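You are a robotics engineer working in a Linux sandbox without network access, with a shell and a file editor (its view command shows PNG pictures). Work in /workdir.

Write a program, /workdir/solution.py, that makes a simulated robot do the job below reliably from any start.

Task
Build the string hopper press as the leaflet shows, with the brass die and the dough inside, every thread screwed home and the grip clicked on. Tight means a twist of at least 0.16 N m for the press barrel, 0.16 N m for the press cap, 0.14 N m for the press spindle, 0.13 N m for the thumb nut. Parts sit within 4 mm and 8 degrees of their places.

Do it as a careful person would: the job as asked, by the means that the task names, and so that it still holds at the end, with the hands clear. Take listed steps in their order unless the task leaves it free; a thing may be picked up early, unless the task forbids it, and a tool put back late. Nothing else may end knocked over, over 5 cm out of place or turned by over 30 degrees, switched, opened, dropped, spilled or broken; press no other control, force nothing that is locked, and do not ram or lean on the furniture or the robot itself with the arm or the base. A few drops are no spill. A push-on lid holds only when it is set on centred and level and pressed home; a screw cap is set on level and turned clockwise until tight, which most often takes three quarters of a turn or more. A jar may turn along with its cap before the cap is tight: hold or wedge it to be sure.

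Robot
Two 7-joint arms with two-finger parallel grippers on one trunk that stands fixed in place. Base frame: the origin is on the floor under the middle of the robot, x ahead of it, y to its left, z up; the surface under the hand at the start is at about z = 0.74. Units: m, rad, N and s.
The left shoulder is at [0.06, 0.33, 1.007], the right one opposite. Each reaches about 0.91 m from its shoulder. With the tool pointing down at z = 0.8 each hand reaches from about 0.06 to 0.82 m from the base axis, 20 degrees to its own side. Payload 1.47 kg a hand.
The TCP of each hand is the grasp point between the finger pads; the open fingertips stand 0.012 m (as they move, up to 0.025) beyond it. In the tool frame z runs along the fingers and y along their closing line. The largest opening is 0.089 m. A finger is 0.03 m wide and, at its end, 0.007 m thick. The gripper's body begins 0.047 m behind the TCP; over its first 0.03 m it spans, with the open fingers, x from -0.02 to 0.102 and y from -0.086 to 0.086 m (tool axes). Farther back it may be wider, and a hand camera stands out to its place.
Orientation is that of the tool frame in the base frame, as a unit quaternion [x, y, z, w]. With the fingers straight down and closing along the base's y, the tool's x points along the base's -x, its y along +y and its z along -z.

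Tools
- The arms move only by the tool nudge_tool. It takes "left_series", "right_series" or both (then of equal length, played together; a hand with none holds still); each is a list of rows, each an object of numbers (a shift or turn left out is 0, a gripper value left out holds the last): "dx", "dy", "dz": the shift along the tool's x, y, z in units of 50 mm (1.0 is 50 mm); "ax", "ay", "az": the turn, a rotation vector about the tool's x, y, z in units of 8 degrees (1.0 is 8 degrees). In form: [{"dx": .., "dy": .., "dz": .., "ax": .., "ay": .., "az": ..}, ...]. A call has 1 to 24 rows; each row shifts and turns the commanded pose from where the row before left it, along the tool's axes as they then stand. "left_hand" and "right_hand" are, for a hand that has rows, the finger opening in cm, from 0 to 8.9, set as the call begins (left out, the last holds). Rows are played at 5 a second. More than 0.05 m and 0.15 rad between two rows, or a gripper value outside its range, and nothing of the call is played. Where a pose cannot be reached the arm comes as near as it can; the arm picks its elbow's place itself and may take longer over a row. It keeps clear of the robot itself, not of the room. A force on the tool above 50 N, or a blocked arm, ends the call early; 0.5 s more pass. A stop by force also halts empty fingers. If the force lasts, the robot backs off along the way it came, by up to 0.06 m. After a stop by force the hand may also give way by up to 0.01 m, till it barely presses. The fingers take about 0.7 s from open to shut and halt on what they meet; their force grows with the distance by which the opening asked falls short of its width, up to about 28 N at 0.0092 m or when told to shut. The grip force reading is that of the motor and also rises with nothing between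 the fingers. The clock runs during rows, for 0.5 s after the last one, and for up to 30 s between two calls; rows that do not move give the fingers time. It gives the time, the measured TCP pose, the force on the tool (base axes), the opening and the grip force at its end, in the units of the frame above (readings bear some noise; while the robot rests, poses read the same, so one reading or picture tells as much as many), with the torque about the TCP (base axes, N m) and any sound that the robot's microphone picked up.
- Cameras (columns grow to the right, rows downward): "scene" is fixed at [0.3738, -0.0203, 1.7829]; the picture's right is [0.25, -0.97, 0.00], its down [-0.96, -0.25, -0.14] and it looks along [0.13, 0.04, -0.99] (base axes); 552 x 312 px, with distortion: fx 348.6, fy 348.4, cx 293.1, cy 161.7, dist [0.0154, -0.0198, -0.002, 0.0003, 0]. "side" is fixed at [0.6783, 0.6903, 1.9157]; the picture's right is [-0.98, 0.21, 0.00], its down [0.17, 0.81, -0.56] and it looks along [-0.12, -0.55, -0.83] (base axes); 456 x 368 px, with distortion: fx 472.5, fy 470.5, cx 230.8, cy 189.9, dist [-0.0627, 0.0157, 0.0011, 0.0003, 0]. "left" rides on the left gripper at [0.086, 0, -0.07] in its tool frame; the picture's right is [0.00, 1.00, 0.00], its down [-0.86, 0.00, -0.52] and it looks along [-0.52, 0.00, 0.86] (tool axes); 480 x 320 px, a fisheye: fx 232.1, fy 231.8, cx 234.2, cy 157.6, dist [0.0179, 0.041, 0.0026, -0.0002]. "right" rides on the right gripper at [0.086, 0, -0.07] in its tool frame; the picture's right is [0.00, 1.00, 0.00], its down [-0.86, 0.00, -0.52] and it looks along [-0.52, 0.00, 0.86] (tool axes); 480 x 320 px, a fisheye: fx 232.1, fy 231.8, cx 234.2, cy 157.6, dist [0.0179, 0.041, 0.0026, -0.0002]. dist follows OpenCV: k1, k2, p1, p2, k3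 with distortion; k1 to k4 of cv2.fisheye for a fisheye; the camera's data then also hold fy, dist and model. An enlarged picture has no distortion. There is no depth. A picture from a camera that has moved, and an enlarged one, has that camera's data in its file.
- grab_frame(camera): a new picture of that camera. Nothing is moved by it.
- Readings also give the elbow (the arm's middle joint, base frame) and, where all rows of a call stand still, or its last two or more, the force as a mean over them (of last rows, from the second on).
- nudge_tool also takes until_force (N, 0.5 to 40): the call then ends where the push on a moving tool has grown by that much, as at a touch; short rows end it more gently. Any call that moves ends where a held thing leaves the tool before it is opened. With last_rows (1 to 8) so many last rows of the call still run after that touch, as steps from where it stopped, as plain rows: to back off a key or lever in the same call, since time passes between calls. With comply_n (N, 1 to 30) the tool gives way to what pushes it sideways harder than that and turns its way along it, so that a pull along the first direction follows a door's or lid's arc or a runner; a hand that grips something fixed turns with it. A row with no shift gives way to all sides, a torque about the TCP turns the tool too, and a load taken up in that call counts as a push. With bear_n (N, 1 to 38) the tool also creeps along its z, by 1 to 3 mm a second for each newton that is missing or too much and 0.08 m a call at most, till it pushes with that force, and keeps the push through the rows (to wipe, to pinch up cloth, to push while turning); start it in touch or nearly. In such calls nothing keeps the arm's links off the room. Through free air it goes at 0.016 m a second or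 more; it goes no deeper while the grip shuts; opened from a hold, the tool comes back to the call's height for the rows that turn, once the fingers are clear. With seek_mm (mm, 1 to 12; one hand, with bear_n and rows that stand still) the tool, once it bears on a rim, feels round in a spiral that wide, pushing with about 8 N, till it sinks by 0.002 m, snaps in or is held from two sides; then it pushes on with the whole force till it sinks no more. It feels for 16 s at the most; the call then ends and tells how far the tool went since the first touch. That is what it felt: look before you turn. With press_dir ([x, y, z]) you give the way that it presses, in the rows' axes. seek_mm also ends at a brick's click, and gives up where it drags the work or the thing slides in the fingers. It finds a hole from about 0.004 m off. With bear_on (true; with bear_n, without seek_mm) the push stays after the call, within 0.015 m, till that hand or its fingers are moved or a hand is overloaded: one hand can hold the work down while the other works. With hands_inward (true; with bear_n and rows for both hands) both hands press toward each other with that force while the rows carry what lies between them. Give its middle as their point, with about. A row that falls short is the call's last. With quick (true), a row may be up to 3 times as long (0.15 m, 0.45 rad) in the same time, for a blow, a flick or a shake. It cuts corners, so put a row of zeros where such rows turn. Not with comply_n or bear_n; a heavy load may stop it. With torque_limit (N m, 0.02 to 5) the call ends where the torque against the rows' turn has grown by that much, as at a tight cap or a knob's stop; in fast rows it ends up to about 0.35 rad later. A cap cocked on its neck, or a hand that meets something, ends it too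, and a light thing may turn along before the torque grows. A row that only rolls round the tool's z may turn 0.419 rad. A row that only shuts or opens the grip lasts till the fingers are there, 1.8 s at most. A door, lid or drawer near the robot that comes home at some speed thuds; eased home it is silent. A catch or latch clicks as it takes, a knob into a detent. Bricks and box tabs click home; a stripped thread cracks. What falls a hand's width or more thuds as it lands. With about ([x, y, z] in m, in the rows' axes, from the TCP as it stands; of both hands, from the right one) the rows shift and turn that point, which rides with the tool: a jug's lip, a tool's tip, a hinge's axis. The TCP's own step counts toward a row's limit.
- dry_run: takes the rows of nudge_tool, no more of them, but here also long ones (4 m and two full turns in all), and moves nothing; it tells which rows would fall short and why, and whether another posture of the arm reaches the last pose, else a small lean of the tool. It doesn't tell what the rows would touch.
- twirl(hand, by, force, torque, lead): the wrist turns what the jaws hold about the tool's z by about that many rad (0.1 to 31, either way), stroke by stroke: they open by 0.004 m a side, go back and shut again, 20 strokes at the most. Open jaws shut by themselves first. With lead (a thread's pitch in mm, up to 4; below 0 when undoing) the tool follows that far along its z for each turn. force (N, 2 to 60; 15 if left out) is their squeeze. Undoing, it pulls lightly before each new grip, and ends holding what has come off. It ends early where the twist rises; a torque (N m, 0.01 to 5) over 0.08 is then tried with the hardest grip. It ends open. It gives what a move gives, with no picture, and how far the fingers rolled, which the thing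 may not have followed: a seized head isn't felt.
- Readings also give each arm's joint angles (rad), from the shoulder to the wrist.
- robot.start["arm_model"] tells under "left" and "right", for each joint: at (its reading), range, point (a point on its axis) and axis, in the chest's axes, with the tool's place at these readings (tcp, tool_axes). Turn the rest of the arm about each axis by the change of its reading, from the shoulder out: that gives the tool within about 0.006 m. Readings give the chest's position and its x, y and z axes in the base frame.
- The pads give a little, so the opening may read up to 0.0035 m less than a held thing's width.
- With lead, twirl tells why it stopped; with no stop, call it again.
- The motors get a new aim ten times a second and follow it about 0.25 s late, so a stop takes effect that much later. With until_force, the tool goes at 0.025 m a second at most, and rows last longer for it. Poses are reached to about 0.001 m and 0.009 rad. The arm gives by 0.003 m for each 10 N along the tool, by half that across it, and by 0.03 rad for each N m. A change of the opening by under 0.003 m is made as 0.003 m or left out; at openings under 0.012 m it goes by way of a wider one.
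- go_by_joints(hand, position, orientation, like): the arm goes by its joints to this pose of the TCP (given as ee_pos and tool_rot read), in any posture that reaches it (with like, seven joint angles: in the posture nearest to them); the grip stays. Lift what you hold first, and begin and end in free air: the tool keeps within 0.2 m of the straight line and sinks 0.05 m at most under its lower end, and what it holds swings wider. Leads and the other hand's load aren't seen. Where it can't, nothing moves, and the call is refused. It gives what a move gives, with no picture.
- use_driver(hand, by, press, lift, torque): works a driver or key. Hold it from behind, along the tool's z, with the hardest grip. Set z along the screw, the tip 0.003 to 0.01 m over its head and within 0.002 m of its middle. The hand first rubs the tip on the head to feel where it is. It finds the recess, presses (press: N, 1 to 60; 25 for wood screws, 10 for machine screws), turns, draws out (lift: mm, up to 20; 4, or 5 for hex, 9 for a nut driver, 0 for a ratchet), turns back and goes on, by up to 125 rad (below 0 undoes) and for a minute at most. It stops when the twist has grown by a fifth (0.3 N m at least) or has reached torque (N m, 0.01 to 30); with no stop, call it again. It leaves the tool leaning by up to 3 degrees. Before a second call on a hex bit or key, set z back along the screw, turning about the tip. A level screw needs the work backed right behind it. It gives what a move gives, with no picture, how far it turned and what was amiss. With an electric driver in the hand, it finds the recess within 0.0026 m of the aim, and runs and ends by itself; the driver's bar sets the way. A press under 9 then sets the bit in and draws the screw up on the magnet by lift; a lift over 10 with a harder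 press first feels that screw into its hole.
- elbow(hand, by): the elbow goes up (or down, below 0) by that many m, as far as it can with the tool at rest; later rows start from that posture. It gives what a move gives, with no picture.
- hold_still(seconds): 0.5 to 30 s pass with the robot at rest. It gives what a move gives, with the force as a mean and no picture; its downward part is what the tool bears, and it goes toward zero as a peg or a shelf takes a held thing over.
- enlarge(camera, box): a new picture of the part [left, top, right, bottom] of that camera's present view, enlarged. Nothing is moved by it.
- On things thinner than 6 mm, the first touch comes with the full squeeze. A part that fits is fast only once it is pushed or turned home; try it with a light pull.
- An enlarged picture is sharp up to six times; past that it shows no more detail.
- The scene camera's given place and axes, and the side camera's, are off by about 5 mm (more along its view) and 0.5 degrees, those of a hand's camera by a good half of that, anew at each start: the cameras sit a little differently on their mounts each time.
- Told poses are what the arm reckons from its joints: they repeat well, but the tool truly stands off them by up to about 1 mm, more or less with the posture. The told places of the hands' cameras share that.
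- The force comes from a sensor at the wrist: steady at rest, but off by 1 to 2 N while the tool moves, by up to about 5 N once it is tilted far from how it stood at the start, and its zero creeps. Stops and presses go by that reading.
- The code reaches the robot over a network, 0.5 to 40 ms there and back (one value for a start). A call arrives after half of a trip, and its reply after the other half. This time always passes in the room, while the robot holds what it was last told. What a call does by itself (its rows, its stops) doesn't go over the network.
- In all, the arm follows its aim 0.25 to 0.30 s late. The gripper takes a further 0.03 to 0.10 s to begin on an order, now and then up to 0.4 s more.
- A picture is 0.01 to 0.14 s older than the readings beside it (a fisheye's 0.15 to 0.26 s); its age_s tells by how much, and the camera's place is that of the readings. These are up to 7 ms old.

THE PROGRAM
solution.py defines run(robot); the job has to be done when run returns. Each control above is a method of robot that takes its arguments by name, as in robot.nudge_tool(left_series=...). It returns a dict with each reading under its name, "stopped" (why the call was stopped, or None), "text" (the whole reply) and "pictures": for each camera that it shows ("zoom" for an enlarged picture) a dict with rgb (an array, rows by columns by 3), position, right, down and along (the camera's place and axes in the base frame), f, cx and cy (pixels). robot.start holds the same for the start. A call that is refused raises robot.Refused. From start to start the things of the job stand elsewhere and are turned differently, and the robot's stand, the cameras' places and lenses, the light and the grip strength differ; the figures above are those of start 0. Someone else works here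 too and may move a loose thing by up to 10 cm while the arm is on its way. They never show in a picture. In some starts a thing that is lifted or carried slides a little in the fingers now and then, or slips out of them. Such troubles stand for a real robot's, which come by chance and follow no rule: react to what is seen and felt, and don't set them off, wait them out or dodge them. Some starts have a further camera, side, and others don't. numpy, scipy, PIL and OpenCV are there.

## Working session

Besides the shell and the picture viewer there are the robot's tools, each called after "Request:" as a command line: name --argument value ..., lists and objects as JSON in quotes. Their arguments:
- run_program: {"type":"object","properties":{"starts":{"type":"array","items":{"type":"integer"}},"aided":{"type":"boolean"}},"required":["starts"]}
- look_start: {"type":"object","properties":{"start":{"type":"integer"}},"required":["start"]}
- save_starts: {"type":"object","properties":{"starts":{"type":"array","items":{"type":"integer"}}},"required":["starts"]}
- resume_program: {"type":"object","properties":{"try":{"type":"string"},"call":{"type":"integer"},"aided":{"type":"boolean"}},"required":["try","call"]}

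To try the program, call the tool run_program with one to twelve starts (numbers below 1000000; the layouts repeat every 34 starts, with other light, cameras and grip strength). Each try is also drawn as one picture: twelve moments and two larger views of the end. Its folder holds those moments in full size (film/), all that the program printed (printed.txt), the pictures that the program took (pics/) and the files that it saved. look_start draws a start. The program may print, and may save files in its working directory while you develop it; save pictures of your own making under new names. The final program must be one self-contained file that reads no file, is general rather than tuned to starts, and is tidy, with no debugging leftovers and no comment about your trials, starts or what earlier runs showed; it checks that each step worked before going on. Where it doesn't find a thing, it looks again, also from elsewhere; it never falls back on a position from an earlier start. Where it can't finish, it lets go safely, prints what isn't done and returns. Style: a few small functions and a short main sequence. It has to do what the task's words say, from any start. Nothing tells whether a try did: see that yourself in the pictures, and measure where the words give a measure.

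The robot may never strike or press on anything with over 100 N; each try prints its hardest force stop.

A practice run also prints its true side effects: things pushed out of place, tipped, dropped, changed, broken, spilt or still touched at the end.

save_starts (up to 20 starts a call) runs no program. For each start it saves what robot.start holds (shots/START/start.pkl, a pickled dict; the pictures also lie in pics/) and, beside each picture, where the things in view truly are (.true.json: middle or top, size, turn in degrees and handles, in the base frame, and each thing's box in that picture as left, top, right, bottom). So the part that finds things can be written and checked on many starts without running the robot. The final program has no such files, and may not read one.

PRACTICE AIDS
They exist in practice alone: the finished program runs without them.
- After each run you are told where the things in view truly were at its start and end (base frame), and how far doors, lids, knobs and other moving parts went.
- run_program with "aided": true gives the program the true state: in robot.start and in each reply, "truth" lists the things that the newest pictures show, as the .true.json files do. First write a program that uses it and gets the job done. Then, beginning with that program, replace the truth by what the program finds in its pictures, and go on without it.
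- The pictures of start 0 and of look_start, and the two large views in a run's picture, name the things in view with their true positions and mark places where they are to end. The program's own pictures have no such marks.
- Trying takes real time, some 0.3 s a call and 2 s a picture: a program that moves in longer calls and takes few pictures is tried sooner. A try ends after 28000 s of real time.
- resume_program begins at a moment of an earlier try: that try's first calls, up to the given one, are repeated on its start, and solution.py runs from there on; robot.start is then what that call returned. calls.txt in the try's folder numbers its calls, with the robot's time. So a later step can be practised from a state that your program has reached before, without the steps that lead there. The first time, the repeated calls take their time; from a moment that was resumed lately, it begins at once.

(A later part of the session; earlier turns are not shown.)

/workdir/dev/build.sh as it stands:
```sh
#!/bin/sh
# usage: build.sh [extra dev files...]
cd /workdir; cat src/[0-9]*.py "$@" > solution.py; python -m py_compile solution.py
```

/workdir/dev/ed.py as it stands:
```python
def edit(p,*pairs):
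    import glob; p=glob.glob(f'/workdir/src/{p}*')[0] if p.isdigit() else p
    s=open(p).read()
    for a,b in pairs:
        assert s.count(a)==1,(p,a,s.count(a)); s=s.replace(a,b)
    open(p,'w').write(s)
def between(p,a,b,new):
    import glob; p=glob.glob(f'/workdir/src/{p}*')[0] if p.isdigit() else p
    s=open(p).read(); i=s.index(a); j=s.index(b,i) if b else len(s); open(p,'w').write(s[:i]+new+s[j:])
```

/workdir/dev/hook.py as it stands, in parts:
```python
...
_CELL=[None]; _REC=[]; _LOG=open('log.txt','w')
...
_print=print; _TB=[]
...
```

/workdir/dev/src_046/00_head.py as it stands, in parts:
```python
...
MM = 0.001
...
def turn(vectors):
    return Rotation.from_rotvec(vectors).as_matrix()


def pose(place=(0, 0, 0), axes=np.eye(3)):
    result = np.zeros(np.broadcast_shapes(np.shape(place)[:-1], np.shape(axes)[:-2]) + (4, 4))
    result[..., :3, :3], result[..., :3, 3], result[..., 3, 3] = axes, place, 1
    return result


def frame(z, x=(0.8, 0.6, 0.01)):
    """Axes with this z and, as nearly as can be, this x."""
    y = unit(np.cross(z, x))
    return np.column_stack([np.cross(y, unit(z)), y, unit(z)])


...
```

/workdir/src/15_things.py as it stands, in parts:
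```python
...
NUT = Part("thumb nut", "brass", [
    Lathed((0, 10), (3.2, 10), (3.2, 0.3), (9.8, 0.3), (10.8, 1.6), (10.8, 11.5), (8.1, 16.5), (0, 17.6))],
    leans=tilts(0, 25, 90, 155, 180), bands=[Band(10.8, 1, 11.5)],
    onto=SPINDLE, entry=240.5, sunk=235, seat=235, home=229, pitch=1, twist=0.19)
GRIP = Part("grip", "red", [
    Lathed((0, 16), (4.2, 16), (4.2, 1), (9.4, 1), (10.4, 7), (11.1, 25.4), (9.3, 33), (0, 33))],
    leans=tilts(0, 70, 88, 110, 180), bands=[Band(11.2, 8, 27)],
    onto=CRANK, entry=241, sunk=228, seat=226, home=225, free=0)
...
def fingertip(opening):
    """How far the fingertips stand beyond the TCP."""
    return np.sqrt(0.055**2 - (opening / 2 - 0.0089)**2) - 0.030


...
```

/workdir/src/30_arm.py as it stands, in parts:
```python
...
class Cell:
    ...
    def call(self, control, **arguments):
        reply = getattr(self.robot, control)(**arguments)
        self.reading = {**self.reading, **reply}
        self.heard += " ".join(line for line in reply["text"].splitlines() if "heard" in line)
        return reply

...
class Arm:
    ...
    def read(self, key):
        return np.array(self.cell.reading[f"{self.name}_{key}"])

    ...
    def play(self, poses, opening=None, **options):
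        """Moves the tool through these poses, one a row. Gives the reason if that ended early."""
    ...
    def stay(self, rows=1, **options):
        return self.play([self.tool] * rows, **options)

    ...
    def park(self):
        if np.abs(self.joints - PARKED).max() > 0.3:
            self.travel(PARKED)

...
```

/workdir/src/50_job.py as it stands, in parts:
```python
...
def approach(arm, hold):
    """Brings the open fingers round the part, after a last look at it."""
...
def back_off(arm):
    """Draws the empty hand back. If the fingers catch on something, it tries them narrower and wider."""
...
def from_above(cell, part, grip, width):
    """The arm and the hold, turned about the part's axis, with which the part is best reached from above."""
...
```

```bash
cd /workdir; python - <<'EOF'
import sys; sys.path.insert(0,'dev')
from ed import edit
edit('50',
('''    """Turns the part till it is tight. Gives the arm that did so."""
''','''    """Turns the part till it is tight. The thumb nut, whose twist passes through every thread, then gets
    a last firm turn, in which the fingers may slip. Gives the arm that did so."""
'''),
('''        if "stopped" in text:
            break
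    cell.places[part] = shifted''','''        if "stopped" in text:
            break
    if part is NUT:
        cell.call("twirl", hand=arm.name, by=1.5, force=20, torque=2 * NUT_TIGHT, lead=part.pitch)
    cell.places[part] = shifted'''),
('''    """Tries the thumb nut once more: its twist passes through every thread of the press."""
''','''    """Tries every thread once more, by way of the thumb nut."""
'''))
edit('50',("torque=2 * NUT_TIGHT","torque=FIRM_TWIST"),
('''# ---------------------------------------------------------------- handling

''','''# ---------------------------------------------------------------- handling

FIRM_TWIST = 0.26  # N m


'''))
EOF
cat > dev/endtest.py <<'EOF'


_run2=run
def run(robot):
    _run2(robot); cell=_CELL[0]
    if GRIP not in cell.mounted: return
    def yaws():
        t={x['name']:x for x in robot.grab_frame(camera='scene')['truth']}
        return [t.get(n,{}).get('yaw') for n in ('press barrel','press cap','press spindle','thumb nut')]
    band=NUT.bands[0]
    arm,hold=from_above(cell,NUT,pose((band.low+1.5)*MM*Z+fingertip(2*band.radius*MM)*Z,frame(-Z,X)),2*band.radius*MM)
    y0=yaws(); approach(arm,hold); held=0
    for T in (0.14,0.17,0.20,0.23,0.26):
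        arm.stay(3,opening=0); arm.stay(3); t0=arm.tool; f=arm.read('grip_force')
        st=arm.play([t0@pose(axes=turn(-Z*0.006*k)) for k in range(1,25)],torque_limit=T)
        arm.stay(3,opening=hold.opening)
        if not st: break
        held=T
    back_off(arm); arm.park(); _print('UNDO held',held,'grip',f,y0,'->',yaws())
EOF
sh dev/build.sh dev/hook.py dev/endtest.py; sed -n '/^def screw/,/^def click/p' src/50_job.py
```

```text
def screw(cell, part):
    """Turns the part till it is tight. The thumb nut, whose twist passes through every thread, then gets
    a last firm turn, in which the fingers may slip. Gives the arm that did so."""
    band = part.bands[0]
    height = max(band.low + 1.5, band.high - 22) * MM + fingertip(2 * band.radius * MM)
    arm, hold = from_above(cell, part, pose(height * Z, frame(-Z, X)), 2 * band.radius * MM)
    approach(arm, hold)
    start = arm.tool
    for _ in range(4):
        text = cell.call("twirl", hand=arm.name, by=20, force=20, torque=part.twist, lead=part.pitch)["text"]
        if "stopped" in text:
            break
    if part is NUT:
        cell.call("twirl", hand=arm.name, by=1.5, force=20, torque=FIRM_TWIST, lead=part.pitch)
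    cell.places[part] = shifted(cell.places[part], (arm.tool - start)[2, 3] * Z)
    back_off(arm)
    if "rose to the torque" not in text:
        raise Trouble(f"the {part.name} does not get tight")
    return arm


def click(cell, part):
```

Request:
run_program --starts '[119,120,121,122,123,124,125]' --aided true

```text
start 119: the program ran to its end; ended at 1500 s after 791 calls; force stops 0; side effects: press piston on the floor; picture: runs/063_start119/film.png
truly, at the start (base frame, m): press stand middle [0.713, -0.047, 0.796], turned -90.0 degrees; brass die middle [0.579, 0.094, 0.757], turned 34.0 degrees; rice dough roll middle [0.741, 0.303, 0.76], turned 3.0 degrees; press piston middle [0.736, 0.128, 0.76], turned -97.0 degrees; press crank middle [0.633, -0.296, 0.762], turned 72.0 degrees; press barrel middle [0.837, -0.054, 0.777], turned -138.0 degrees; press cap middle [0.713, -0.207, 0.767], turned -61.0 degrees; press spindle middle [0.857, 0.008, 0.76], turned -75.0 degrees; thumb nut middle [0.683, -0.278, 0.759], turned -35.0 degrees; crank grip middle [0.677, -0.376, 0.751], turned -133.0 degrees; steel star die middle [0.623, 0.188, 0.757], turned 90.0 degrees
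truly, at the end (base frame, m): press stand middle [0.631, -0.067, 0.796], turned -87.0 degrees; brass die middle [0.632, -0.067, 0.843], turned 64.0 degrees; rice dough roll middle [0.63, -0.068, 0.872], turned 92.0 degrees; press piston middle [-0.862, 1.213, 0.012], turned 132.0 degrees; press crank middle [0.632, -0.296, 0.762], turned 72.0 degrees; press barrel middle [0.631, -0.067, 0.873], turned 114.0 degrees; press cap middle [0.712, -0.207, 0.767], turned -61.0 degrees; press spindle middle [0.857, 0.007, 0.76], turned -74.0 degrees; thumb nut middle [0.682, -0.278, 0.759], turned -35.0 degrees; crank grip middle [0.677, -0.376, 0.751], turned -133.0 degrees
[356s #165] Trouble: stopped (left hand): the held thing left the tool; the commanded pose is now the measured one
[463s #228] Trouble: stopped (left hand): the held thing left the tool; the commanded pose is now the measured one
[556s #280] Trouble: the piston is not where it was
[644s #331] Trouble: the piston is not where it was
[728s #382] Trouble: the piston is not where it was
[818s #433] Trouble: the piston is not where it was
[916s #484] Trouble: the piston is not where it was
[1002s #535] Trouble: the piston is not where it was
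[1087s #586] Trouble: the piston is not where it was
[1175s #637] Trouble: the piston is not where it was
[1259s #688] Trouble: the piston is not where it was
[1378s #739] Trouble: the piston is not where it was
[1498s #790] Trouble: the piston is not where it was
[1500s #791] Not done: the piston is not mounted
[1500s #791] Not done: the cap is not mounted
[1500s #791] Not done: the spindle is not mounted
[1500s #791] Not done: the crank is not mounted
[1500s #791] Not done: the thumb nut is not mounted
[1500s #791] Not done: the grip is not mounted

start 120: the program ran to its end; ended at 1255 s after 522 calls; force stops 0; side effects: none; picture: runs/063_start120/film.png
truly, at the start (base frame, m): press stand middle [0.663, 0.103, 0.796], turned -90.0 degrees; brass die middle [0.564, 0.266, 0.757], turned 121.0 degrees; rice dough roll middle [0.756, 0.385, 0.772], turned -47.0 degrees; press piston middle [0.665, 0.264, 0.76], turned -111.0 degrees; press crank middle [0.544, -0.097, 0.762], turned -22.0 degrees; press barrel middle [0.768, 0.249, 0.777], turned 83.0 degrees; press cap middle [0.647, -0.045, 0.767], turned -62.0 degrees; press spindle middle [0.779, 0.026, 0.762], turned 145.0 degrees; thumb nut middle [0.758, -0.212, 0.749], turned -36.0 degrees; crank grip middle [0.806, -0.151, 0.761], turned -138.0 degrees; steel star die middle [0.573, 0.338, 0.757], turned 90.0 degrees; beech board middle [0.663, 0.103, 0.757], turned -90.0 degrees
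truly, at the end (base frame, m): press stand middle [0.585, 0.063, 0.796], turned -90.0 degrees; brass die middle [0.584, 0.063, 0.843], turned 107.0 degrees; rice dough roll middle [0.586, 0.064, 0.872], turned -85.0 degrees; press piston middle [0.584, 0.062, 0.904], turned -132.0 degrees; press crank middle [0.563, 0.081, 0.979], turned 140.0 degrees; press barrel middle [0.585, 0.063, 0.873], turned -102.0 degrees; press cap middle [0.585, 0.063, 0.92], turned -40.0 degrees; press spindle middle [0.585, 0.063, 0.952], turned 51.0 degrees; thumb nut middle [0.585, 0.063, 0.988], turned -8.0 degrees; crank grip middle [0.54, 0.1, 0.992], turned -68.0 degrees
UNDO held 0.2 grip 27.9 [-102.0, -41.0, 51.0, -9.0] -> [-102.0, -40.0, 51.0, -8.0]

start 121: the program ran to its end; ended at 1271 s after 530 calls; force stops 0; side effects: none; picture: runs/063_start121/film.png
truly, at the start (base frame, m): press stand middle [0.663, 0.053, 0.796], turned -90.0 degrees; brass die middle [0.598, 0.188, 0.757], turned 1.0 degrees; rice dough roll middle [0.679, 0.278, 0.772], turned -22.0 degrees; press piston middle [0.658, 0.193, 0.76], turned 90.0 degrees; press crank middle [0.661, -0.191, 0.762], turned -161.0 degrees; press barrel middle [0.748, 0.193, 0.792], turned 90.0 degrees; press cap middle [0.653, -0.087, 0.767], turned 90.0 degrees; press spindle middle [0.71, -0.089, 0.762], turned 30.0 degrees; thumb nut middle [0.76, -0.238, 0.759], turned -155.0 degrees; crank grip middle [0.712, -0.278, 0.751], turned -74.0 degrees; steel star die middle [0.573, 0.288, 0.757], turned 90.0 degrees; green napkin middle [0.638, -0.513, 0.763], its own corners [[0.653, -0.517, 0.741], [0.671, -0.41, 0.741], [0.606, -0.445, 0.754], [0.621, -0.633, 0.741]], 23%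 lying open; beech board middle [0.663, 0.053, 0.757], turned -90.0 degrees
truly, at the end (base frame, m): press stand middle [0.587, 0.013, 0.796], turned -90.0 degrees; brass die middle [0.587, 0.013, 0.843], turned 3.0 degrees; rice dough roll middle [0.588, 0.013, 0.872], turned -47.0 degrees; press piston middle [0.586, 0.013, 0.904], turned 77.0 degrees; press crank middle [0.558, 0.013, 0.979], turned 179.0 degrees; press barrel middle [0.587, 0.013, 0.873], turned 43.0 degrees; press cap middle [0.587, 0.013, 0.92], turned 71.0 degrees; press spindle middle [0.587, 0.013, 0.952], turned 89.0 degrees; thumb nut middle [0.587, 0.013, 0.988], turned -154.0 degrees; crank grip middle [0.529, 0.013, 0.992], turned 147.0 degrees
[106s #68] Trouble: the brass die is not where it was
[165s #95] Trouble: stopped in row 5 (left hand): the held thing left the tool; the commanded pose is now the measured one
UNDO held 0.2 grip 27.3 [42.0, 71.0, 89.0, -155.0] -> [43.0, 71.0, 89.0, -154.0]

start 122: the program ran to its end; ended at 1187 s after 484 calls; force stops 0; side effects: none; picture: runs/063_start122/film.png
truly, at the start (base frame, m): press stand middle [0.613, 0.053, 0.796], turned -90.0 degrees; brass die middle [0.494, 0.205, 0.757], turned 63.0 degrees; rice dough roll middle [0.606, 0.286, 0.772], turned -178.0 degrees; press piston middle [0.74, 0.053, 0.76], turned 121.0 degrees; press crank middle [0.662, -0.193, 0.762], turned -9.0 degrees; press barrel middle [0.729, 0.193, 0.777], turned -144.0 degrees; press cap middle [0.599, -0.117, 0.767], turned 73.0 degrees; press spindle middle [0.752, -0.042, 0.762], turned -143.0 degrees; thumb nut middle [0.609, -0.242, 0.759], turned -22.0 degrees; crank grip middle [0.487, -0.141, 0.761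], turned 144.0 degrees; steel star die middle [0.523, 0.288, 0.757], turned 90.0 degrees; beech board middle [0.613, 0.053, 0.757], turned -90.0 degrees
truly, at the end (base frame, m): press stand middle [0.572, 0.037, 0.796], turned -90.0 degrees; brass die middle [0.572, 0.038, 0.843], turned 33.0 degrees; rice dough roll middle [0.57, 0.038, 0.872], turned 166.0 degrees; press piston middle [0.571, 0.037, 0.904], turned 90.0 degrees; press crank middle [0.556, 0.061, 0.979], turned 122.0 degrees; press barrel middle [0.572, 0.038, 0.873], turned 41.0 degrees; press cap middle [0.572, 0.038, 0.92], turned 106.0 degrees; press spindle middle [0.572, 0.038, 0.953], turned -57.0 degrees; thumb nut middle [0.572, 0.038, 0.988], turned -18.0 degrees; crank grip middle [0.54, 0.086, 0.992], turned 134.0 degrees
UNDO held 0 grip 28.4 [41.0, 106.0, -57.0, -19.0] -> [41.0, 106.0, -57.0, -18.0]

start 123: the program crashed; ended at 1201 s after 502 calls; force stops 0; side effects: none; picture: runs/063_start123/film.png
truly, at the start (base frame, m): press stand middle [0.603, -0.006, 0.796], turned -91.0 degrees; brass die middle [0.528, 0.158, 0.757], turned -53.0 degrees; rice dough roll middle [0.684, 0.34, 0.76], turned 176.0 degrees; press piston middle [0.623, 0.152, 0.76], turned -145.0 degrees; press crank middle [0.62, -0.253, 0.762], turned -68.0 degrees; press barrel middle [0.72, 0.129, 0.777], turned 163.0 degrees; press cap middle [0.604, -0.135, 0.767], turned -17.0 degrees; press spindle middle [0.685, -0.158, 0.788], turned 89.0 degrees; thumb nut middle [0.669, -0.32, 0.75], turned -4.0 degrees; crank grip middle [0.504, -0.144, 0.761], turned 177.0 degrees; steel star die middle [0.518, 0.231, 0.757], turned 89.0 degrees
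truly, at the end (base frame, m): press stand middle [0.598, -0.01, 0.796], turned -92.0 degrees; brass die middle [0.598, -0.01, 0.843], turned -96.0 degrees; rice dough roll middle [0.597, -0.01, 0.872], turned -165.0 degrees; press piston middle [0.599, -0.01, 0.904], turned -156.0 degrees; press crank middle [0.57, -0.016, 0.979], turned -169.0 degrees; press barrel middle [0.598, -0.01, 0.873], turned 102.0 degrees; press cap middle [0.598, -0.01, 0.92], turned -8.0 degrees; press spindle middle [0.598, -0.01, 0.953], turned 102.0 degrees; thumb nut middle [0.598, -0.01, 0.988], turned -18.0 degrees; crank grip middle [0.541, -0.021, 0.992], turned -178.0 degrees
[733s #317] Trouble: stopped in row 5 (right hand): the held thing left the tool; the commanded pose is now the measured one
Traceback (most recent call last):
  File "solution.py", line 1767, in run
    arm,hold=from_above(cell,NUT,pose((band.low+1.5)*MM*Z+fingertip(2*band.radius*MM)*Z,frame(-Z,X)),2*band.radius*MM)
             ~~~~~~~~~~^^^^^^^^^^^^^^^^^^^^^^^^^^^^^^^^^^^^^^^^^^^^^^^^^^^^^^^^^^^^^^^^^^^^^^^^^^^^^^^^^^^^^^^^^^^^^^^
  File "solution.py", line 1499, in from_above
    raise Trouble(f"the {part.name} is out of reach")
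<run_path>.Trouble: the thumb nut is out of reach

start 124: the program ran to its end; ended at 1386 s after 625 calls; force stops 0; side effects: none; picture: runs/063_start124/film.png
truly, at the start (base frame, m): press stand middle [0.607, 0.062, 0.796], turned -92.0 degrees; brass die middle [0.599, 0.336, 0.757], turned 85.0 degrees; rice dough roll middle [0.718, 0.407, 0.76], turned -178.0 degrees; press piston middle [0.608, 0.202, 0.76], turned 88.0 degrees; press crank middle [0.641, -0.246, 0.76], turned -36.0 degrees; press barrel middle [0.681, 0.215, 0.777], turned -143.0 degrees; press cap middle [0.591, -0.078, 0.767], turned 88.0 degrees; press spindle middle [0.711, -0.11, 0.762], turned -142.0 degrees; thumb nut middle [0.528, -0.168, 0.759], turned -7.0 degrees; crank grip middle [0.717, -0.193, 0.761], turned 93.0 degrees; steel star die middle [0.527, 0.3, 0.757], turned 88.0 degrees; beech board middle [0.607, 0.062, 0.757], turned -92.0 degrees
truly, at the end (base frame, m): press stand middle [0.565, 0.047, 0.796], turned -96.0 degrees; brass die middle [0.565, 0.046, 0.843], turned 89.0 degrees; rice dough roll middle [0.567, 0.046, 0.872], turned -125.0 degrees; press piston middle [0.565, 0.046, 0.904], turned 94.0 degrees; press crank middle [0.537, 0.046, 0.979], turned -180.0 degrees; press barrel middle [0.565, 0.047, 0.873], turned 49.0 degrees; press cap middle [0.565, 0.047, 0.92], turned 99.0 degrees; press spindle middle [0.565, 0.047, 0.953], turned -89.0 degrees; thumb nut middle [0.565, 0.047, 0.988], turned -11.0 degrees; crank grip middle [0.508, 0.046, 0.992], turned 138.0 degrees
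[807s #369] Trouble: stopped (right hand): the held thing left the tool; the commanded pose is now the measured one
[986s #473] Trouble: stopped (right hand): the held thing left the tool; the commanded pose is now the measured one
UNDO held 0.2 grip 27.6 [48.0, 99.0, -90.0, -12.0] -> [49.0, 99.0, -89.0, -11.0]

start 125: the program ran to its end; ended at 1275 s after 510 calls; force stops 0; side effects: none; picture: runs/063_start125/film.png
truly, at the start (base frame, m): press stand middle [0.663, 0.053, 0.796], turned -90.0 degrees; brass die middle [0.533, 0.195, 0.757], turned -55.0 degrees; rice dough roll middle [0.767, 0.313, 0.772], turned -155.0 degrees; press piston middle [0.656, 0.211, 0.76], turned -141.0 degrees; press crank middle [0.593, -0.199, 0.762], turned 85.0 degrees; press barrel middle [0.748, 0.193, 0.792], turned 90.0 degrees; press cap middle [0.675, -0.132, 0.767], turned -108.0 degrees; press spindle middle [0.742, -0.132, 0.762], turned 140.0 degrees; thumb nut middle [0.772, -0.203, 0.759], turned 92.0 degrees; crank grip middle [0.771, -0.302, 0.751], turned 116.0 degrees; steel star die middle [0.573, 0.288, 0.757], turned 90.0 degrees; beech board middle [0.663, 0.053, 0.757], turned -90.0 degrees; green napkin middle [0.638, -0.513, 0.763], its own corners [[0.653, -0.517, 0.741], [0.671, -0.41, 0.741], [0.606, -0.445, 0.754], [0.621, -0.633, 0.741]], 23% lying open
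truly, at the end (base frame, m): press stand middle [0.589, 0.012, 0.796], turned -86.0 degrees; brass die middle [0.589, 0.012, 0.843], turned -83.0 degrees; rice dough roll middle [0.589, 0.011, 0.872], turned -176.0 degrees; press piston middle [0.589, 0.012, 0.904], turned -153.0 degrees; press crank middle [0.563, 0.023, 0.979], turned 157.0 degrees; press barrel middle [0.589, 0.012, 0.873], turned 47.0 degrees; press cap middle [0.589, 0.012, 0.92], turned -90.0 degrees; press spindle middle [0.589, 0.012, 0.953], turned 67.0 degrees; thumb nut middle [0.589, 0.012, 0.988], turned 115.0 degrees; crank grip middle [0.536, 0.035, 0.992], turned -105.0 degrees
UNDO held 0.23 grip 27.7 [47.0, -90.0, 61.0, 108.0] -> [47.0, -90.0, 67.0, 115.0]
```

```bash
cd /workdir; tail -40 runs/063_start123/log.txt | cut -c1-220; wc -l src/*
```

```text
[893s #416] screw thumb nut
[897s #420]   fit approach thumb nut 0.58 moved [ 0.3 -0.2 -0. ] turned [ 0. -0.  0.] ERR [-0.1  0.2 -0.7]
[962s #423]    ['fingers rolled: 18.675']
[1022s #424]    ['fingers rolled: 15.533']
[1053s #425]   stop twirl the twist at the wrist rose to the torque asked for
[1053s #425]    ['fingers rolled: 3.194', 'stopped: the twist at the wrist rose to the torque asked for']
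[1065s #426]   stop twirl the twist at the wrist rose to the torque asked for
[1065s #426]    ['fingers rolled: 0.017', 'stopped: the twist at the wrist rose to the torque asked for']
[1073s #433]   seen thumb nut [0.63, 0.33] [597.7  -9.9 977.8] tilt 1.2 yaw 49 moved [-0.2  0.1  1.3] ERR [-0.3  0.3 -1.3]
[1073s #433]   upright thumb nut 0.66 [597.7  -9.7 978. ] tilt 0.0 yaw 48 ERR [-0.3  0.3 -1. ]
[1073s #433] mount grip
[1080s #439]   upright crank 1.01 [598.1 -10.2 966.7] tilt 0.0 yaw -169 ERR [ 0.1  0.5 -0.8]
[1095s #447]   seen grip [0.63, 0.55, 0.17, 0.11, 0.31, 0.41, 0.55, 0.63, 0.63, 0.63, 0.41, 0.41, 0.41] [ 486.1 -145.5  760.7] tilt 87.8 yaw -93 moved [ 0.1 -0.7  1.3] ERR [-0.9  0.6  0.4]
[1095s #447] plan_hold right grip cost 5.0 w 22/34 lean 28 slant 60 tip [-0.   0.9 17. ] cpu 4
[1095s #447] plan_seat right [541.1 -21.  977.8] tilt 0.0 yaw 11 cpu 0
[1108s #452]   fit approach grip 0.48 moved [-0.1  0.1  0. ] turned [ 0.  -0.  -0.1] ERR [-1.   0.7  0.4]
[1112s #455] grasp right w 22.0 f 28.1 cpu 0
[1114s #456] plan_seat right [541.1 -21.  977.8] tilt 0.0 yaw -109 cpu 0
[1114s #456] set_on right
[1120s #461]   fit measure_load grip 0.61 moved [ 0.9 -0.2  0.5] turned [-0.9 -3.1  0. ] ERR [ 0.5  0.5 -0.8] truth tilt 0
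[1120s #462]   fit measure_press crank 0.88 moved [-0.3 -0.1  0. ] turned [-0.   0.  -0.1] ERR [-0.1  0.4 -0.8]
[1126s #466]   stop nudge_tool stopped in row 7 (right hand): the force on the tool changed
[1133s #467]   stop nudge_tool stopped in row 3 (right hand): it sank and bears again, or is held from two sides; the commanded pose is now the measured one
[1133s #467]   seek ['the right tool went since the first touch: [0.0015, -0.0008, -0.015]']
[1134s #468] lower right True off [ 1.6 -0.2 -0.2] force [-0.5  0.1 -1.9] cpu 0
[1145s #477]   seen grip [0.61, 0.54] [541.  -21.4 975.4] tilt 0.3 yaw -113 moved [ 0.  -0.3 -0.4] ERR [-0.1 -0.4 -0.6]
[1145s #477]   upright grip 0.61 [540.9 -21.3 975.4] tilt 0.0 yaw -111 ERR [-0.1 -0.3 -0.6]
[1145s #477] click grip
[1153s #481]   stop nudge_tool stopped in row 11 (right hand): the force on the tool change
[1153s #481]    ['heard: snap']
[1163s #491]   seen grip [0.63, 0.55] [541.4 -21.1 974.3] tilt 0.5 yaw -103 moved [ 0.4  0.1 -1.1] ERR [ 0.3 -0.2 -0.7]
[1163s #491]   upright grip 0.62 [541.2 -21.2 974.2] tilt 0.0 yaw -108 ERR [ 0.2 -0.2 -0.8]
[1163s #491] screw thumb nut
[1170s #496]   fit approach thumb nut 0.56 moved [-0.2 -0.4  0. ] turned [ 0. -0. -0.] ERR [-0.5 -0.1 -1. ]
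[1185s #499]   stop twirl the twist at the wrist rose to the torque asked for
[1185s #499]    ['fingers rolled: 0.017', 'stopped: the twist at the wrist rose to the torque asked for']
[1196s #500]   stop twirl the twist at the wrist rose to the torque asked for
[1196s #500]    ['fingers rolled: 0.017', 'stopped: the twist at the wrist rose to the torque asked for']
[1199s #501] clear_hands
[1201s #502] end splits 2 MB 594 ['brass die', 'barrel', 'dough', 'piston', 'cap', 'spindle', 'crank', 'thumb nut', 'grip']
   94 src/00_head.py
  147 src/10_shapes.py
  111 src/15_things.py
  190 src/20_vision.py
  176 src/25_find.py
  268 src/30_arm.py
  186 src/40_plan.py
  472 src/50_job.py
 1644 total
```

```bash
cd /workdir; cat src/50_job.py
```

```text
# ---------------------------------------------------------------- looking

BOARD_SPOTS = [(0.67, 0.28), (0.67, -0.28), (0.67, 0)]
SURVEYS = ((BOARD_SPOTS, 0), (BOARD_SPOTS[::-1], 0.2), ([(0.76, 0.13), (0.76, -0.13)], 0),
           ([(0.42, -0.3), (0.42, 0), (0.42, 0.3)], 0), ([(0.62, 0.55), (0.62, -0.55)], 0))


def overviews(cell, spots, back):
    """Pictures of these places on the table, from high above and so far back."""
    points = [np.array([*spot, BOARD_TOP]) for spot in spots]
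    offsets = 0.45 * unit(0.45 * Z - (back + np.array([[0], [0.08], [0.16]])) * X)
    return [cell.arms_for(point - MM * Y)[0].look_from(point, 0.27, offsets, np.array([0, 2, 4])) for point in points]


def calibrate(arm):
    """Learns how the hand's camera sits, from pictures of the stand with the wrist turned five ways."""
    neck, views = apply(arm.cell.places[STAND], 0.092 * Z), []
    out = unit((neck - arm.shoulder) * (X + Y))
    for roll, height, back, least in ((-110, 0.06, 0, 0), (0, 0.06, 0, 0), (110, 0.06, 0, 0),
                                      (0, 0.15, 0.05, 0), (0, 0.08, 0, 25)):
        leans = least + np.arange(0, 48, 12)
        axes = turn(np.cross(out, Z) * leans[:, None] * DEG) @ frame(-Z, turn(Z * roll * DEG) @ out)
        arm.go(pose(neck + height * Z - back * out, axes), leans / 10)
        arm.stay(opening=WIDE)
        views.append(arm.look(neck, 0.05))
    arm.lens.correction = np.eye(4)
    score, where = fit(STAND, arm.cell.places[STAND], views, 0.012, (20, 1, 0.05, 0.01), calibrate=True)
    if score < SURE["iron"]:
        raise Trouble("the stand is not where it was")
    move_press(arm.cell, where)


def move_press(cell, stand):
    shift = stand[:3, 3] - cell.places[STAND][:3, 3]
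    cell.places.update({thing: shifted(where, shift) for thing, where in cell.places.items() if cell.on_press(thing)})


def find_loose_things(cell, views):
    """Finds all that is not yet on the press. As long as something is missing, it looks from further
    viewpoints, and thinks again about what it was not sure of."""
    sought = [thing for thing in LOOSE if not cell.on_press(thing)]
    for more in SURVEYS:
        views = views if more is SURVEYS[0] else views + overviews(cell, *more)
        scores = recognise(sought, views, cell.places, cell.refuted)
        if len(scores) == len(sought):
            return
        sought = [thing for thing in sought if scores.get(thing, 0) < 0.8 or thing is STAR_DIE]


def set_up(cell):
    """Finds everything, and has both cameras calibrated."""
    cell.places = {TABLE: pose(TABLE_TOP * Z)}
    views = overviews(cell, *SURVEYS[0])
    learn_board_colour(views)
    cell.places[STAND] = cell.places[LEGS] = find_stand(views)
    cell.places.update(find_furniture(views))
    for arm in cell.arms[::-1]:
        calibrate(arm)
    cell.places[BOARD] = cell.places[SOCKET] = fit(BOARD, cell.places[BOARD], views, 0.01, (30, 0.01, 0.01, 10))[1]
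    find_loose_things(cell, views)


def survey(cell):
    """Finds the press and the loose things anew."""
    views = overviews(cell, *SURVEYS[0])
    stand = find_stand(views, cell.places[STAND])
    if norm((stand - cell.places[STAND])[:2, 3]) > 2.5 * MM:
        move_press(cell, stand)
        inspect(cell.arms[1], STAND)
    find_loose_things(cell, views)


def close_views(arm, thing):
    """Two pictures of the thing from near by, each aslant to its axis."""
    where = arm.cell.places[thing]
    middle, skin = apply(where, thing.middle), apply(where, thing.skin)
    upper = skin[np.argsort(-skin[:, 2])[:len(skin) // 3:3]]
    offsets = np.vstack([0.23 * (heading(np.arange(12) * 30 * DEG) * np.sin(tilt) + Z * np.cos(tilt))
                         for tilt in np.array([25, 38, 50]) * DEG])
    slant = np.arccos(np.abs(unit(offsets) @ where[:3, 2]))
    costs = (np.abs(slant - 38 * DEG) / (25 * DEG) + 0.4 * arm.cell.chance.random(len(offsets))
             + 6 * hidden(upper, middle + offsets, arm.cell.all_but(thing)))
    one = arm.look_from(middle, thing.radius + 0.02, offsets, costs)
    costs += np.maximum(55 * DEG - angle_between(offsets, one.eye - middle), 0) / (8 * DEG)
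    return [one, arm.look_from(middle, thing.radius + 0.02, offsets, costs)]


def sightings(cell, thing, views):
    """Rated poses of a thing that was last seen loose, or on the press; there it is likeliest upright."""
    where = cell.places[thing]
    if thing is STAND or not cell.on_press(thing):
        return candidates(thing, views, cell.places, 0 if thing is STAND else 5, [where])
    found = candidates(thing, views, cell.places, 0, [] if thing in cell.mounted else [where])
    angles = range(0, 360 // thing.folds, 6) if thing.folds else [0]
    for height, angle in itertools.product({thing.seat, thing.home}, angles):
        upright = pose(seat(cell, thing, height)[:3, 3], frame(Z, turn(Z * angle * DEG) @ where[:3, 0]))
        score, upright = fit(thing, upright, views, 3.5 * MM, (1.5, 2, 0.3, 10))
        found.append((score + 0.12, thing, upright))
    lowest = apply(seat(cell, thing, thing.home - 3.5), thing.middle)[2]
    return [(score - 0.4 * (apply(where, thing.middle)[2] < lowest), thing, where) for score, _, where in found]


def inspect(arm, thing):
    """Measures the thing's pose from near by, and that of its loose neighbours."""
    cell, views = arm.cell, close_views(arm, thing)
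    score, _, where = max(sightings(cell, thing, views), key=first)
    if score < SURE[thing.stuff]:
        if thing not in cell.mounted:
            cell.refuted.append((thing, apply(cell.places.pop(thing), thing.middle)))
        raise Trouble(f"the {thing.name} is not where it was")
    if thing is STAND:
        return move_press(cell, where)
    if thing is DOUGH and where[:3, 2] @ (unit(arm.shoulder - where[:3, 3]) * (X + Y) / 2 + Z) < 0:
        where = flipped(thing, where)
    cell.places[thing] = where
    for other, at in cell.all_but(thing).items():
        if other in LOOSE and not cell.on_press(other) and norm((at - where)[:3, 3]) < 0.1:
            score, at = fit(other, at, views, 5 * MM, (3, 1, 3, 3))
            if score > SURE[other.stuff] + 0.15:
                cell.places[other] = at


def is_at(cell, part, height, within):
    """Whether the part was seen upright on the press at that height, within so many mm."""
    where = cell.places[part]
    off = where[:3, 3] - seat(cell, part, height)[:3, 3]
    upright = angle_between(where[:3, 2], Z) < (13 if part.radius < 0.02 or part is CRANK else 7) * DEG
    return upright and norm(off[:2]) < 3.5 * MM and abs(off[2]) < within * MM


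def measure_load(arm):
    """Finds how the part sits in the fingers: it may have slid on their pads, or swung between them.
    The further a pose is from the expected one, the more clearly the picture has to show it."""
    def belief(sighting):
        score, where = sighting
        slide = norm(apply(where @ inverse(held), pinch) - pinch)
        return score - angle_between(where[:3, 2], held[:3, 2]) / (60 * DEG) - slide / 0.05

    part, held, closing = arm.load.part, arm.held, arm.tool[:3, 1]
    views = [arm.look(apply(held, part.middle), part.radius + 0.012)]
    pinch = apply(arm.tool, (fingertip(arm.opening) - 0.008) * Z)
    slid = [shifted(turned(held, closing * angle * DEG, pinch), -drop * MM * Z)
            for angle in range(-24, 25, 12) for drop in (0, 5, 10)]
    where = max((fit(part, guess, views, 4 * MM, (2, 0.3, 1, 5), closing) for guess in slid), key=belief)[1]
    arm.load = arm.load._replace(grip=inverse(where) @ arm.tool)


def measure_press(arm, part):
    """Measures, from where the hand is, the part onto which this one goes."""
    cell, below = arm.cell, part.onto
    view = arm.look(seat(cell, part, part.sunk)[:3, 3], 0.045)
    score, where = fit(below, cell.places[below], [view], 4 * MM, (3, 0.3, 0.01, 1))
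    if score < SURE[below.stuff] - 0.15:
        raise Trouble(f"the {below.name} is not where it was")
    cell.places[below] = where


# ---------------------------------------------------------------- handling

FIRM_TWIST = 0.26  # N m


def come_to(arm, tool):
    """Travels to a pose that has been planned as free."""
    arm.other.park()
    joints, awkward = arm.solve(tool[None])
    if np.isinf(awkward[0]):
        raise Trouble(f"out of the {arm.name} arm's reach")
    arm.travel(joints[0])


def approach(arm, hold):
    """Brings the open fingers round the part, after a last look at it."""
    part, places = hold.part, arm.cell.places
    arm.stay(opening=hold.opening)
    come_to(arm, backed(places[part] @ hold.grip, STANDOFF))
    arm.stay()
    view = arm.look(apply(places[part], part.middle), part.radius + 0.012)
    score, places[part] = fit(part, places[part], [view], 3 * MM, (2, 0.3, 0.5, 1))
    if score < SURE[part.stuff] - 0.15:
        raise Trouble(f"the {part.name} is not where it was")
    goal = places[part] @ hold.grip
    arm.line(backed(goal, STANDOFF - 0.01))
    if arm.line(goal, step=0.005, until_force=5) and norm((arm.tool - goal)[:3, 3]) > 2.5 * MM:
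        raise Trouble(f"the fingers met something beside the {part.name}")


def grasp(arm, hold):
    """Takes hold of the part; the dough gently."""
    approach(arm, hold)
    soft = hold.part is DOUGH
    if arm.stay(2, opening=hold.width - 4.6 * MM if soft else 0):
        arm.stay(2, opening=hold.width - 4.6 * MM if soft else 0)
    if arm.read("grip_force") < 1 if soft else not -4.5 * MM < arm.opening - hold.width < 2.5 * MM:
        arm.stay(opening=hold.opening)
        raise Trouble(f"the fingers missed the {hold.part.name}")
    arm.load = hold._replace(grip=inverse(arm.cell.places.pop(hold.part)) @ arm.tool)


def back_off(arm):
    """Draws the empty hand back. If the fingers catch on something, it tries them narrower and wider."""
    goal, opening = backed(arm.tool, STANDOFF), arm.opening
    for change in (0, -0.008, 0.01):
        if change:
            arm.stay(2, opening=np.clip(opening + change, 0, WIDE))
        if not arm.line(goal, step=0.005, until_force=7):
            return
    raise Trouble(f"the {arm.name} hand is caught")


def release(arm):
    """Lets go of the load and backs off."""
    hold, arm.cell.places[arm.load.part] = arm.load, arm.held
    arm.load = None
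    arm.stay(2, opening=hold.opening)
    back_off(arm)


def pick(cell, part):
    """Lifts the part with the arm that can do so best, and gives that arm."""
    ways = []
    for arm in cell.arms_for(cell.places[part][:3, 3]):
        arm.other.park()
        cost, hold = plan_hold(arm, part)
        if hold and cost < 8 and part is not STAND and plan_seat(arm, hold) is None:
            cost += 8
        ways.append((cost + len(ways), arm, hold))
        if cost < 6.5:
            break
    _, arm, hold = min(ways, key=first)
    if hold is None:
        raise Trouble(f"no way to take hold of the {part.name}")
    grasp(arm, hold)
    if part is not STAND:
        arm.line(shifted(arm.tool, LIFT * Z), step=0.012)
    return arm


def set_down(arm):
    """Puts the load on a free spot, turned as far toward upright as the wrist allows."""
    goal = plan_rest(arm) @ arm.load.grip
    come_to(arm, shifted(goal, LIFT * Z))
    arm.line(shifted(goal, 0.012 * Z), step=0.012)
    arm.line(shifted(goal, -2 * MM * Z), step=0.004, until_force=3.5)
    release(arm)


def lower(arm, goal):
    """Lowers the load gently into its place, feeling round for it if it meets the rim. Tells whether it sank."""
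    part = arm.load.part
    for force in (2, 3, 4):
        if force > 2:
            arm.stay(3, bear_n=force, seek_mm=4, press_dir=(-Z @ arm.tool[:3, :3]).tolist())
        height = arm.held[2, 3] - goal[2, 3] + (part.sunk == part.seat) * 7.5 * MM
        arm.line(shifted(arm.tool, -height * Z), step=MM, until_force=force)
        off = (arm.held - goal)[:3, 3]
        if off[2] < 2.6 * MM or norm(off[:2]) > 3.5 * MM:
            return norm(off[:2]) < 3.5 * MM and off[2] > -6.5 * MM
    return False


def hover(arm, goal):
    """Carries the load to near its place on the press, such that the camera sees both."""
    part, grip = arm.load[:2]
    entry = shifted(goal, (part.entry - part.sunk) * MM * Z)
    steps = np.linspace(-0.1, 0.1, 9)
    shifts = np.array(list(itertools.product(steps, steps, (0.03, 0.06))))
    tools = shifted(entry @ grip, shifts)
    rim = apply(inverse(tools), entry[:3, 3] + circle(part.bands[0].radius * MM + 0.004, -0.005, 0.01))
    in_hand = {hand_shape(round(arm.opening / MM))[0]: np.eye(4), part: inverse(grip)}
    astray = angle_between(rim.mean(axis=1) - arm.camera[:3, 3], arm.camera[:3, 2]) / (29 * DEG)
    arm.go(tools, 7 * hidden(rim, arm.camera[:3, 3], in_hand, 3 * MM) + astray**4 + norm(shifts) / 0.05)
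    arm.stay()


def set_on(arm, goal):
    """Sets the load on the press, near the goal. Beside the press, both are measured from the one camera."""
    cell, part = arm.cell, arm.load.part
    rise = (part.entry - part.sunk) * MM
    for twist in (0, 4, -4, 0):
        hover(arm, goal)
        if part is not DOUGH and arm.opening > 9 * MM:  # else it is squeezed out of shape, or hidden by the fingers
            measure_load(arm)
        if not arm.loaded or angle_between(arm.held[:3, 2], Z) > 30 * DEG:
            raise Trouble(f"the {part.name} has slipped in the fingers")
        measure_press(arm, part)
        poses = seats(cell, part)[0]
        goal = poses[(poses[:, :3, 0] @ arm.held[:3, 0]).argmax()]
        goal = pose(goal[:3, 3], goal[:3, :3] @ turn(Z * twist * DEG) if part is CRANK else frame(Z, arm.held[:3, 0]))
        for height in (rise + 0.025, rise + 6 * MM, rise + 4 * MM):
            arm.line(shifted(goal @ arm.load.grip, height * Z), step=0.012)
        if lower(arm, goal):
            release(arm)
            cell.places[part] = shifted(goal, (part.seat - part.sunk) * MM * Z)
            return
        arm.line(shifted(arm.tool, (rise + 0.02) * Z), step=0.012)
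    raise Trouble(f"the {part.name} does not go on")


def bring_near(cell):
    """Slides the stand, which is too heavy to lift, as far as it takes to work on it from above."""
    for _ in range(3):
        shift, height = plan_slide(cell), cell.places[STAND][2, 3]
        if not shift.any():
            return
        arm = pick(cell, STAND)
        try:
            arm.line(shifted(arm.tool, shift + 3 * MM * unit(shift)), step=0.008)
        finally:
            cell.places[LEGS] = pose([*arm.held[:2, 3], height])
            release(arm)
            cell.places[STAND] = cell.places[LEGS]
        inspect(arm, STAND)


def from_above(cell, part, grip, width):
    """The arm and the hold, turned about the part's axis, with which the part is best reached from above."""
    grips, opening = spins(24) @ grip, min(width + 0.012, WIDE)
    for arm in sorted(cell.arms, key=lambda arm: norm(arm.tool[:3, 3] - cell.places[part][:3, 3])):
        arm.other.park()
        tools = cell.places[part] @ grips
        cost, k = choose(arm, tools, np.abs(arm.solve(tools)[0][:, 6]) / 2, width, opening, cell.all_but(part))
        if np.isfinite(cost):
            return arm, Hold(part, grips[k], width, opening)
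    raise Trouble(f"the {part.name} is out of reach")


def screw(cell, part):
    """Turns the part till it is tight. The thumb nut, whose twist passes through every thread, then gets
    a last firm turn, in which the fingers may slip. Gives the arm that did so."""
    band = part.bands[0]
    height = max(band.low + 1.5, band.high - 22) * MM + fingertip(2 * band.radius * MM)
    arm, hold = from_above(cell, part, pose(height * Z, frame(-Z, X)), 2 * band.radius * MM)
    approach(arm, hold)
    start = arm.tool
    for _ in range(4):
        text = cell.call("twirl", hand=arm.name, by=20, force=20, torque=part.twist, lead=part.pitch)["text"]
        if "stopped" in text:
            break
    if part is NUT:
        cell.call("twirl", hand=arm.name, by=1.5, force=20, torque=FIRM_TWIST, lead=part.pitch)
    cell.places[part] = shifted(cell.places[part], (arm.tool - start)[2, 3] * Z)
    back_off(arm)
    if "rose to the torque" not in text:
        raise Trouble(f"the {part.name} does not get tight")
    return arm


def click(cell, part):
    """Presses the part down with shut fingers till it is heard to snap. Gives the arm that did so."""
    arm, hold = from_above(cell, part, pose((part.hull[:, 2].max() + 0.008 + fingertip(0)) * Z, frame(-Z, X)), 0)
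    above = cell.places[part] @ hold.grip
    arm.stay(opening=0)
    come_to(arm, backed(above, STANDOFF))
    arm.line(above, step=0.012)
    for force in (14, 24, 36):
        if "snap" not in cell.heard:
            arm.line(shifted(above, -0.03 * Z), step=0.002, until_force=force)
            arm.line(above, step=0.005)
    arm.line(backed(above, STANDOFF), step=0.015)
    if "snap" not in cell.heard:
        raise Trouble(f"the {part.name} does not click")
    return arm


# ---------------------------------------------------------------- the job

def may_roll_off(cell, part):
    """Whether the part lies on its round side at the board's far edge, where a jog would send it out of reach."""
    where = cell.places[part]
    gap = apply(inverse(cell.places[BOARD]) @ where, part.middle)[0] - BOARD.hull[:, 0].max()
    return part in (BARREL, DOUGH, GRIP) and abs(where[2, 2]) < 0.5 and abs(gap) < 0.015


def lies_behind(cell, part):
    """Whether the part lies so far behind the press that this, half built, would be in the arm's way."""
    middle = apply(cell.places[part], part.middle)
    shoulder = cell.arms_for(middle)[0].shoulder
    way = (middle - shoulder) * (X + Y)
    aside = np.cross(unit(way), cell.places[STAND][:3, 3] - shoulder)[2]
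    return part not in (DIE, BARREL) and norm(way) > 0.77 and abs(aside) < 0.08


def fetch(cell, at_risk):
    """Takes the parts that are at this risk to free spots."""
    for part in PARTS:
        if part in cell.places and at_risk(cell, part):
            inspect(cell.arms_for(cell.places[part][:3, 3])[0], part)
            set_down(pick(cell, part))


def place(cell, part):
    """Gets the part from wherever it lies to its seat on the press."""
    if part not in cell.places:
        cell.places[part] = seat(cell, part, part.seat)
    arm = cell.arms_for(cell.places[part][:3, 3])[0]
    for _ in range(6):
        inspect(arm, part)
        if is_at(cell, part, (part.seat + part.home) / 2, 3 + (part.seat - part.home) / 2):
            return
        arm = pick(cell, part)
        goal = plan_seat(arm, arm.load)
        if goal is None:
            set_down(arm)
        else:
            set_on(arm, goal)
    raise Trouble(f"the {part.name} does not stay in place")


def mount(cell, part):
    """Does one step of the leaflet and checks it."""
    if part is GRIP:
        inspect(cell.arms[1], CRANK)
    place(cell, part)
    if part.pitch or part is GRIP:
        cell.places[part] = pose(cell.places[part][:3, 3], frame(Z, cell.places[part][:3, 0]))
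        inspect((screw if part.pitch else click)(cell, part), part)
        if not is_at(cell, part, part.home, 2.5):
            raise Trouble(f"the {part.name} is not home")
    if part is not CRANK:
        cell.places[part] = pose(cell.places[part][:3, 3], frame(Z, cell.places[part][:3, 0]))
    cell.mounted.append(part)


def check_threads(cell):
    """Tries every thread once more, by way of the thumb nut."""
    screw(cell, NUT)


def clear_hands(cell):
    """Sets down what the hands hold and parks them."""
    for arm in cell.arms:
        if np.abs(arm.joints - PARKED).max() > 0.3:
            if arm.loaded:
                arm.line(shifted(arm.tool, 0.03 * Z), step=0.012)
                set_down(arm)
            elif arm.tool[2, 3] < (0.9 if arm.in_the_clear else 1.05):
                arm.load = None
                back_off(arm)
            arm.load = None
            arm.park()


def persist(cell, step, *arguments):
    """Does a step; after a mishap, clears the hands, looks round and does it again. Tells whether it worked."""
    for attempt in range(12):
        try:
            if attempt:
                clear_hands(cell)
                if step is not set_up:
                    survey(cell)
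            step(cell, *arguments)
            return True
        except Exception as trouble:
            print(f"Trouble: {trouble}")
    return False


def run(robot):
    cell = Cell(robot)
    if persist(cell, set_up):
        persist(cell, fetch, may_roll_off)
        persist(cell, bring_near)
        persist(cell, fetch, lies_behind)
        if all(persist(cell, mount, part) for part in PARTS) and not persist(cell, check_threads):
            print("Not done: the last check that the threads are tight")
    persist(cell, clear_hands)
    for part in PARTS:
        if part not in cell.mounted:
            print(f"Not done: the {part.name} is not mounted")
```

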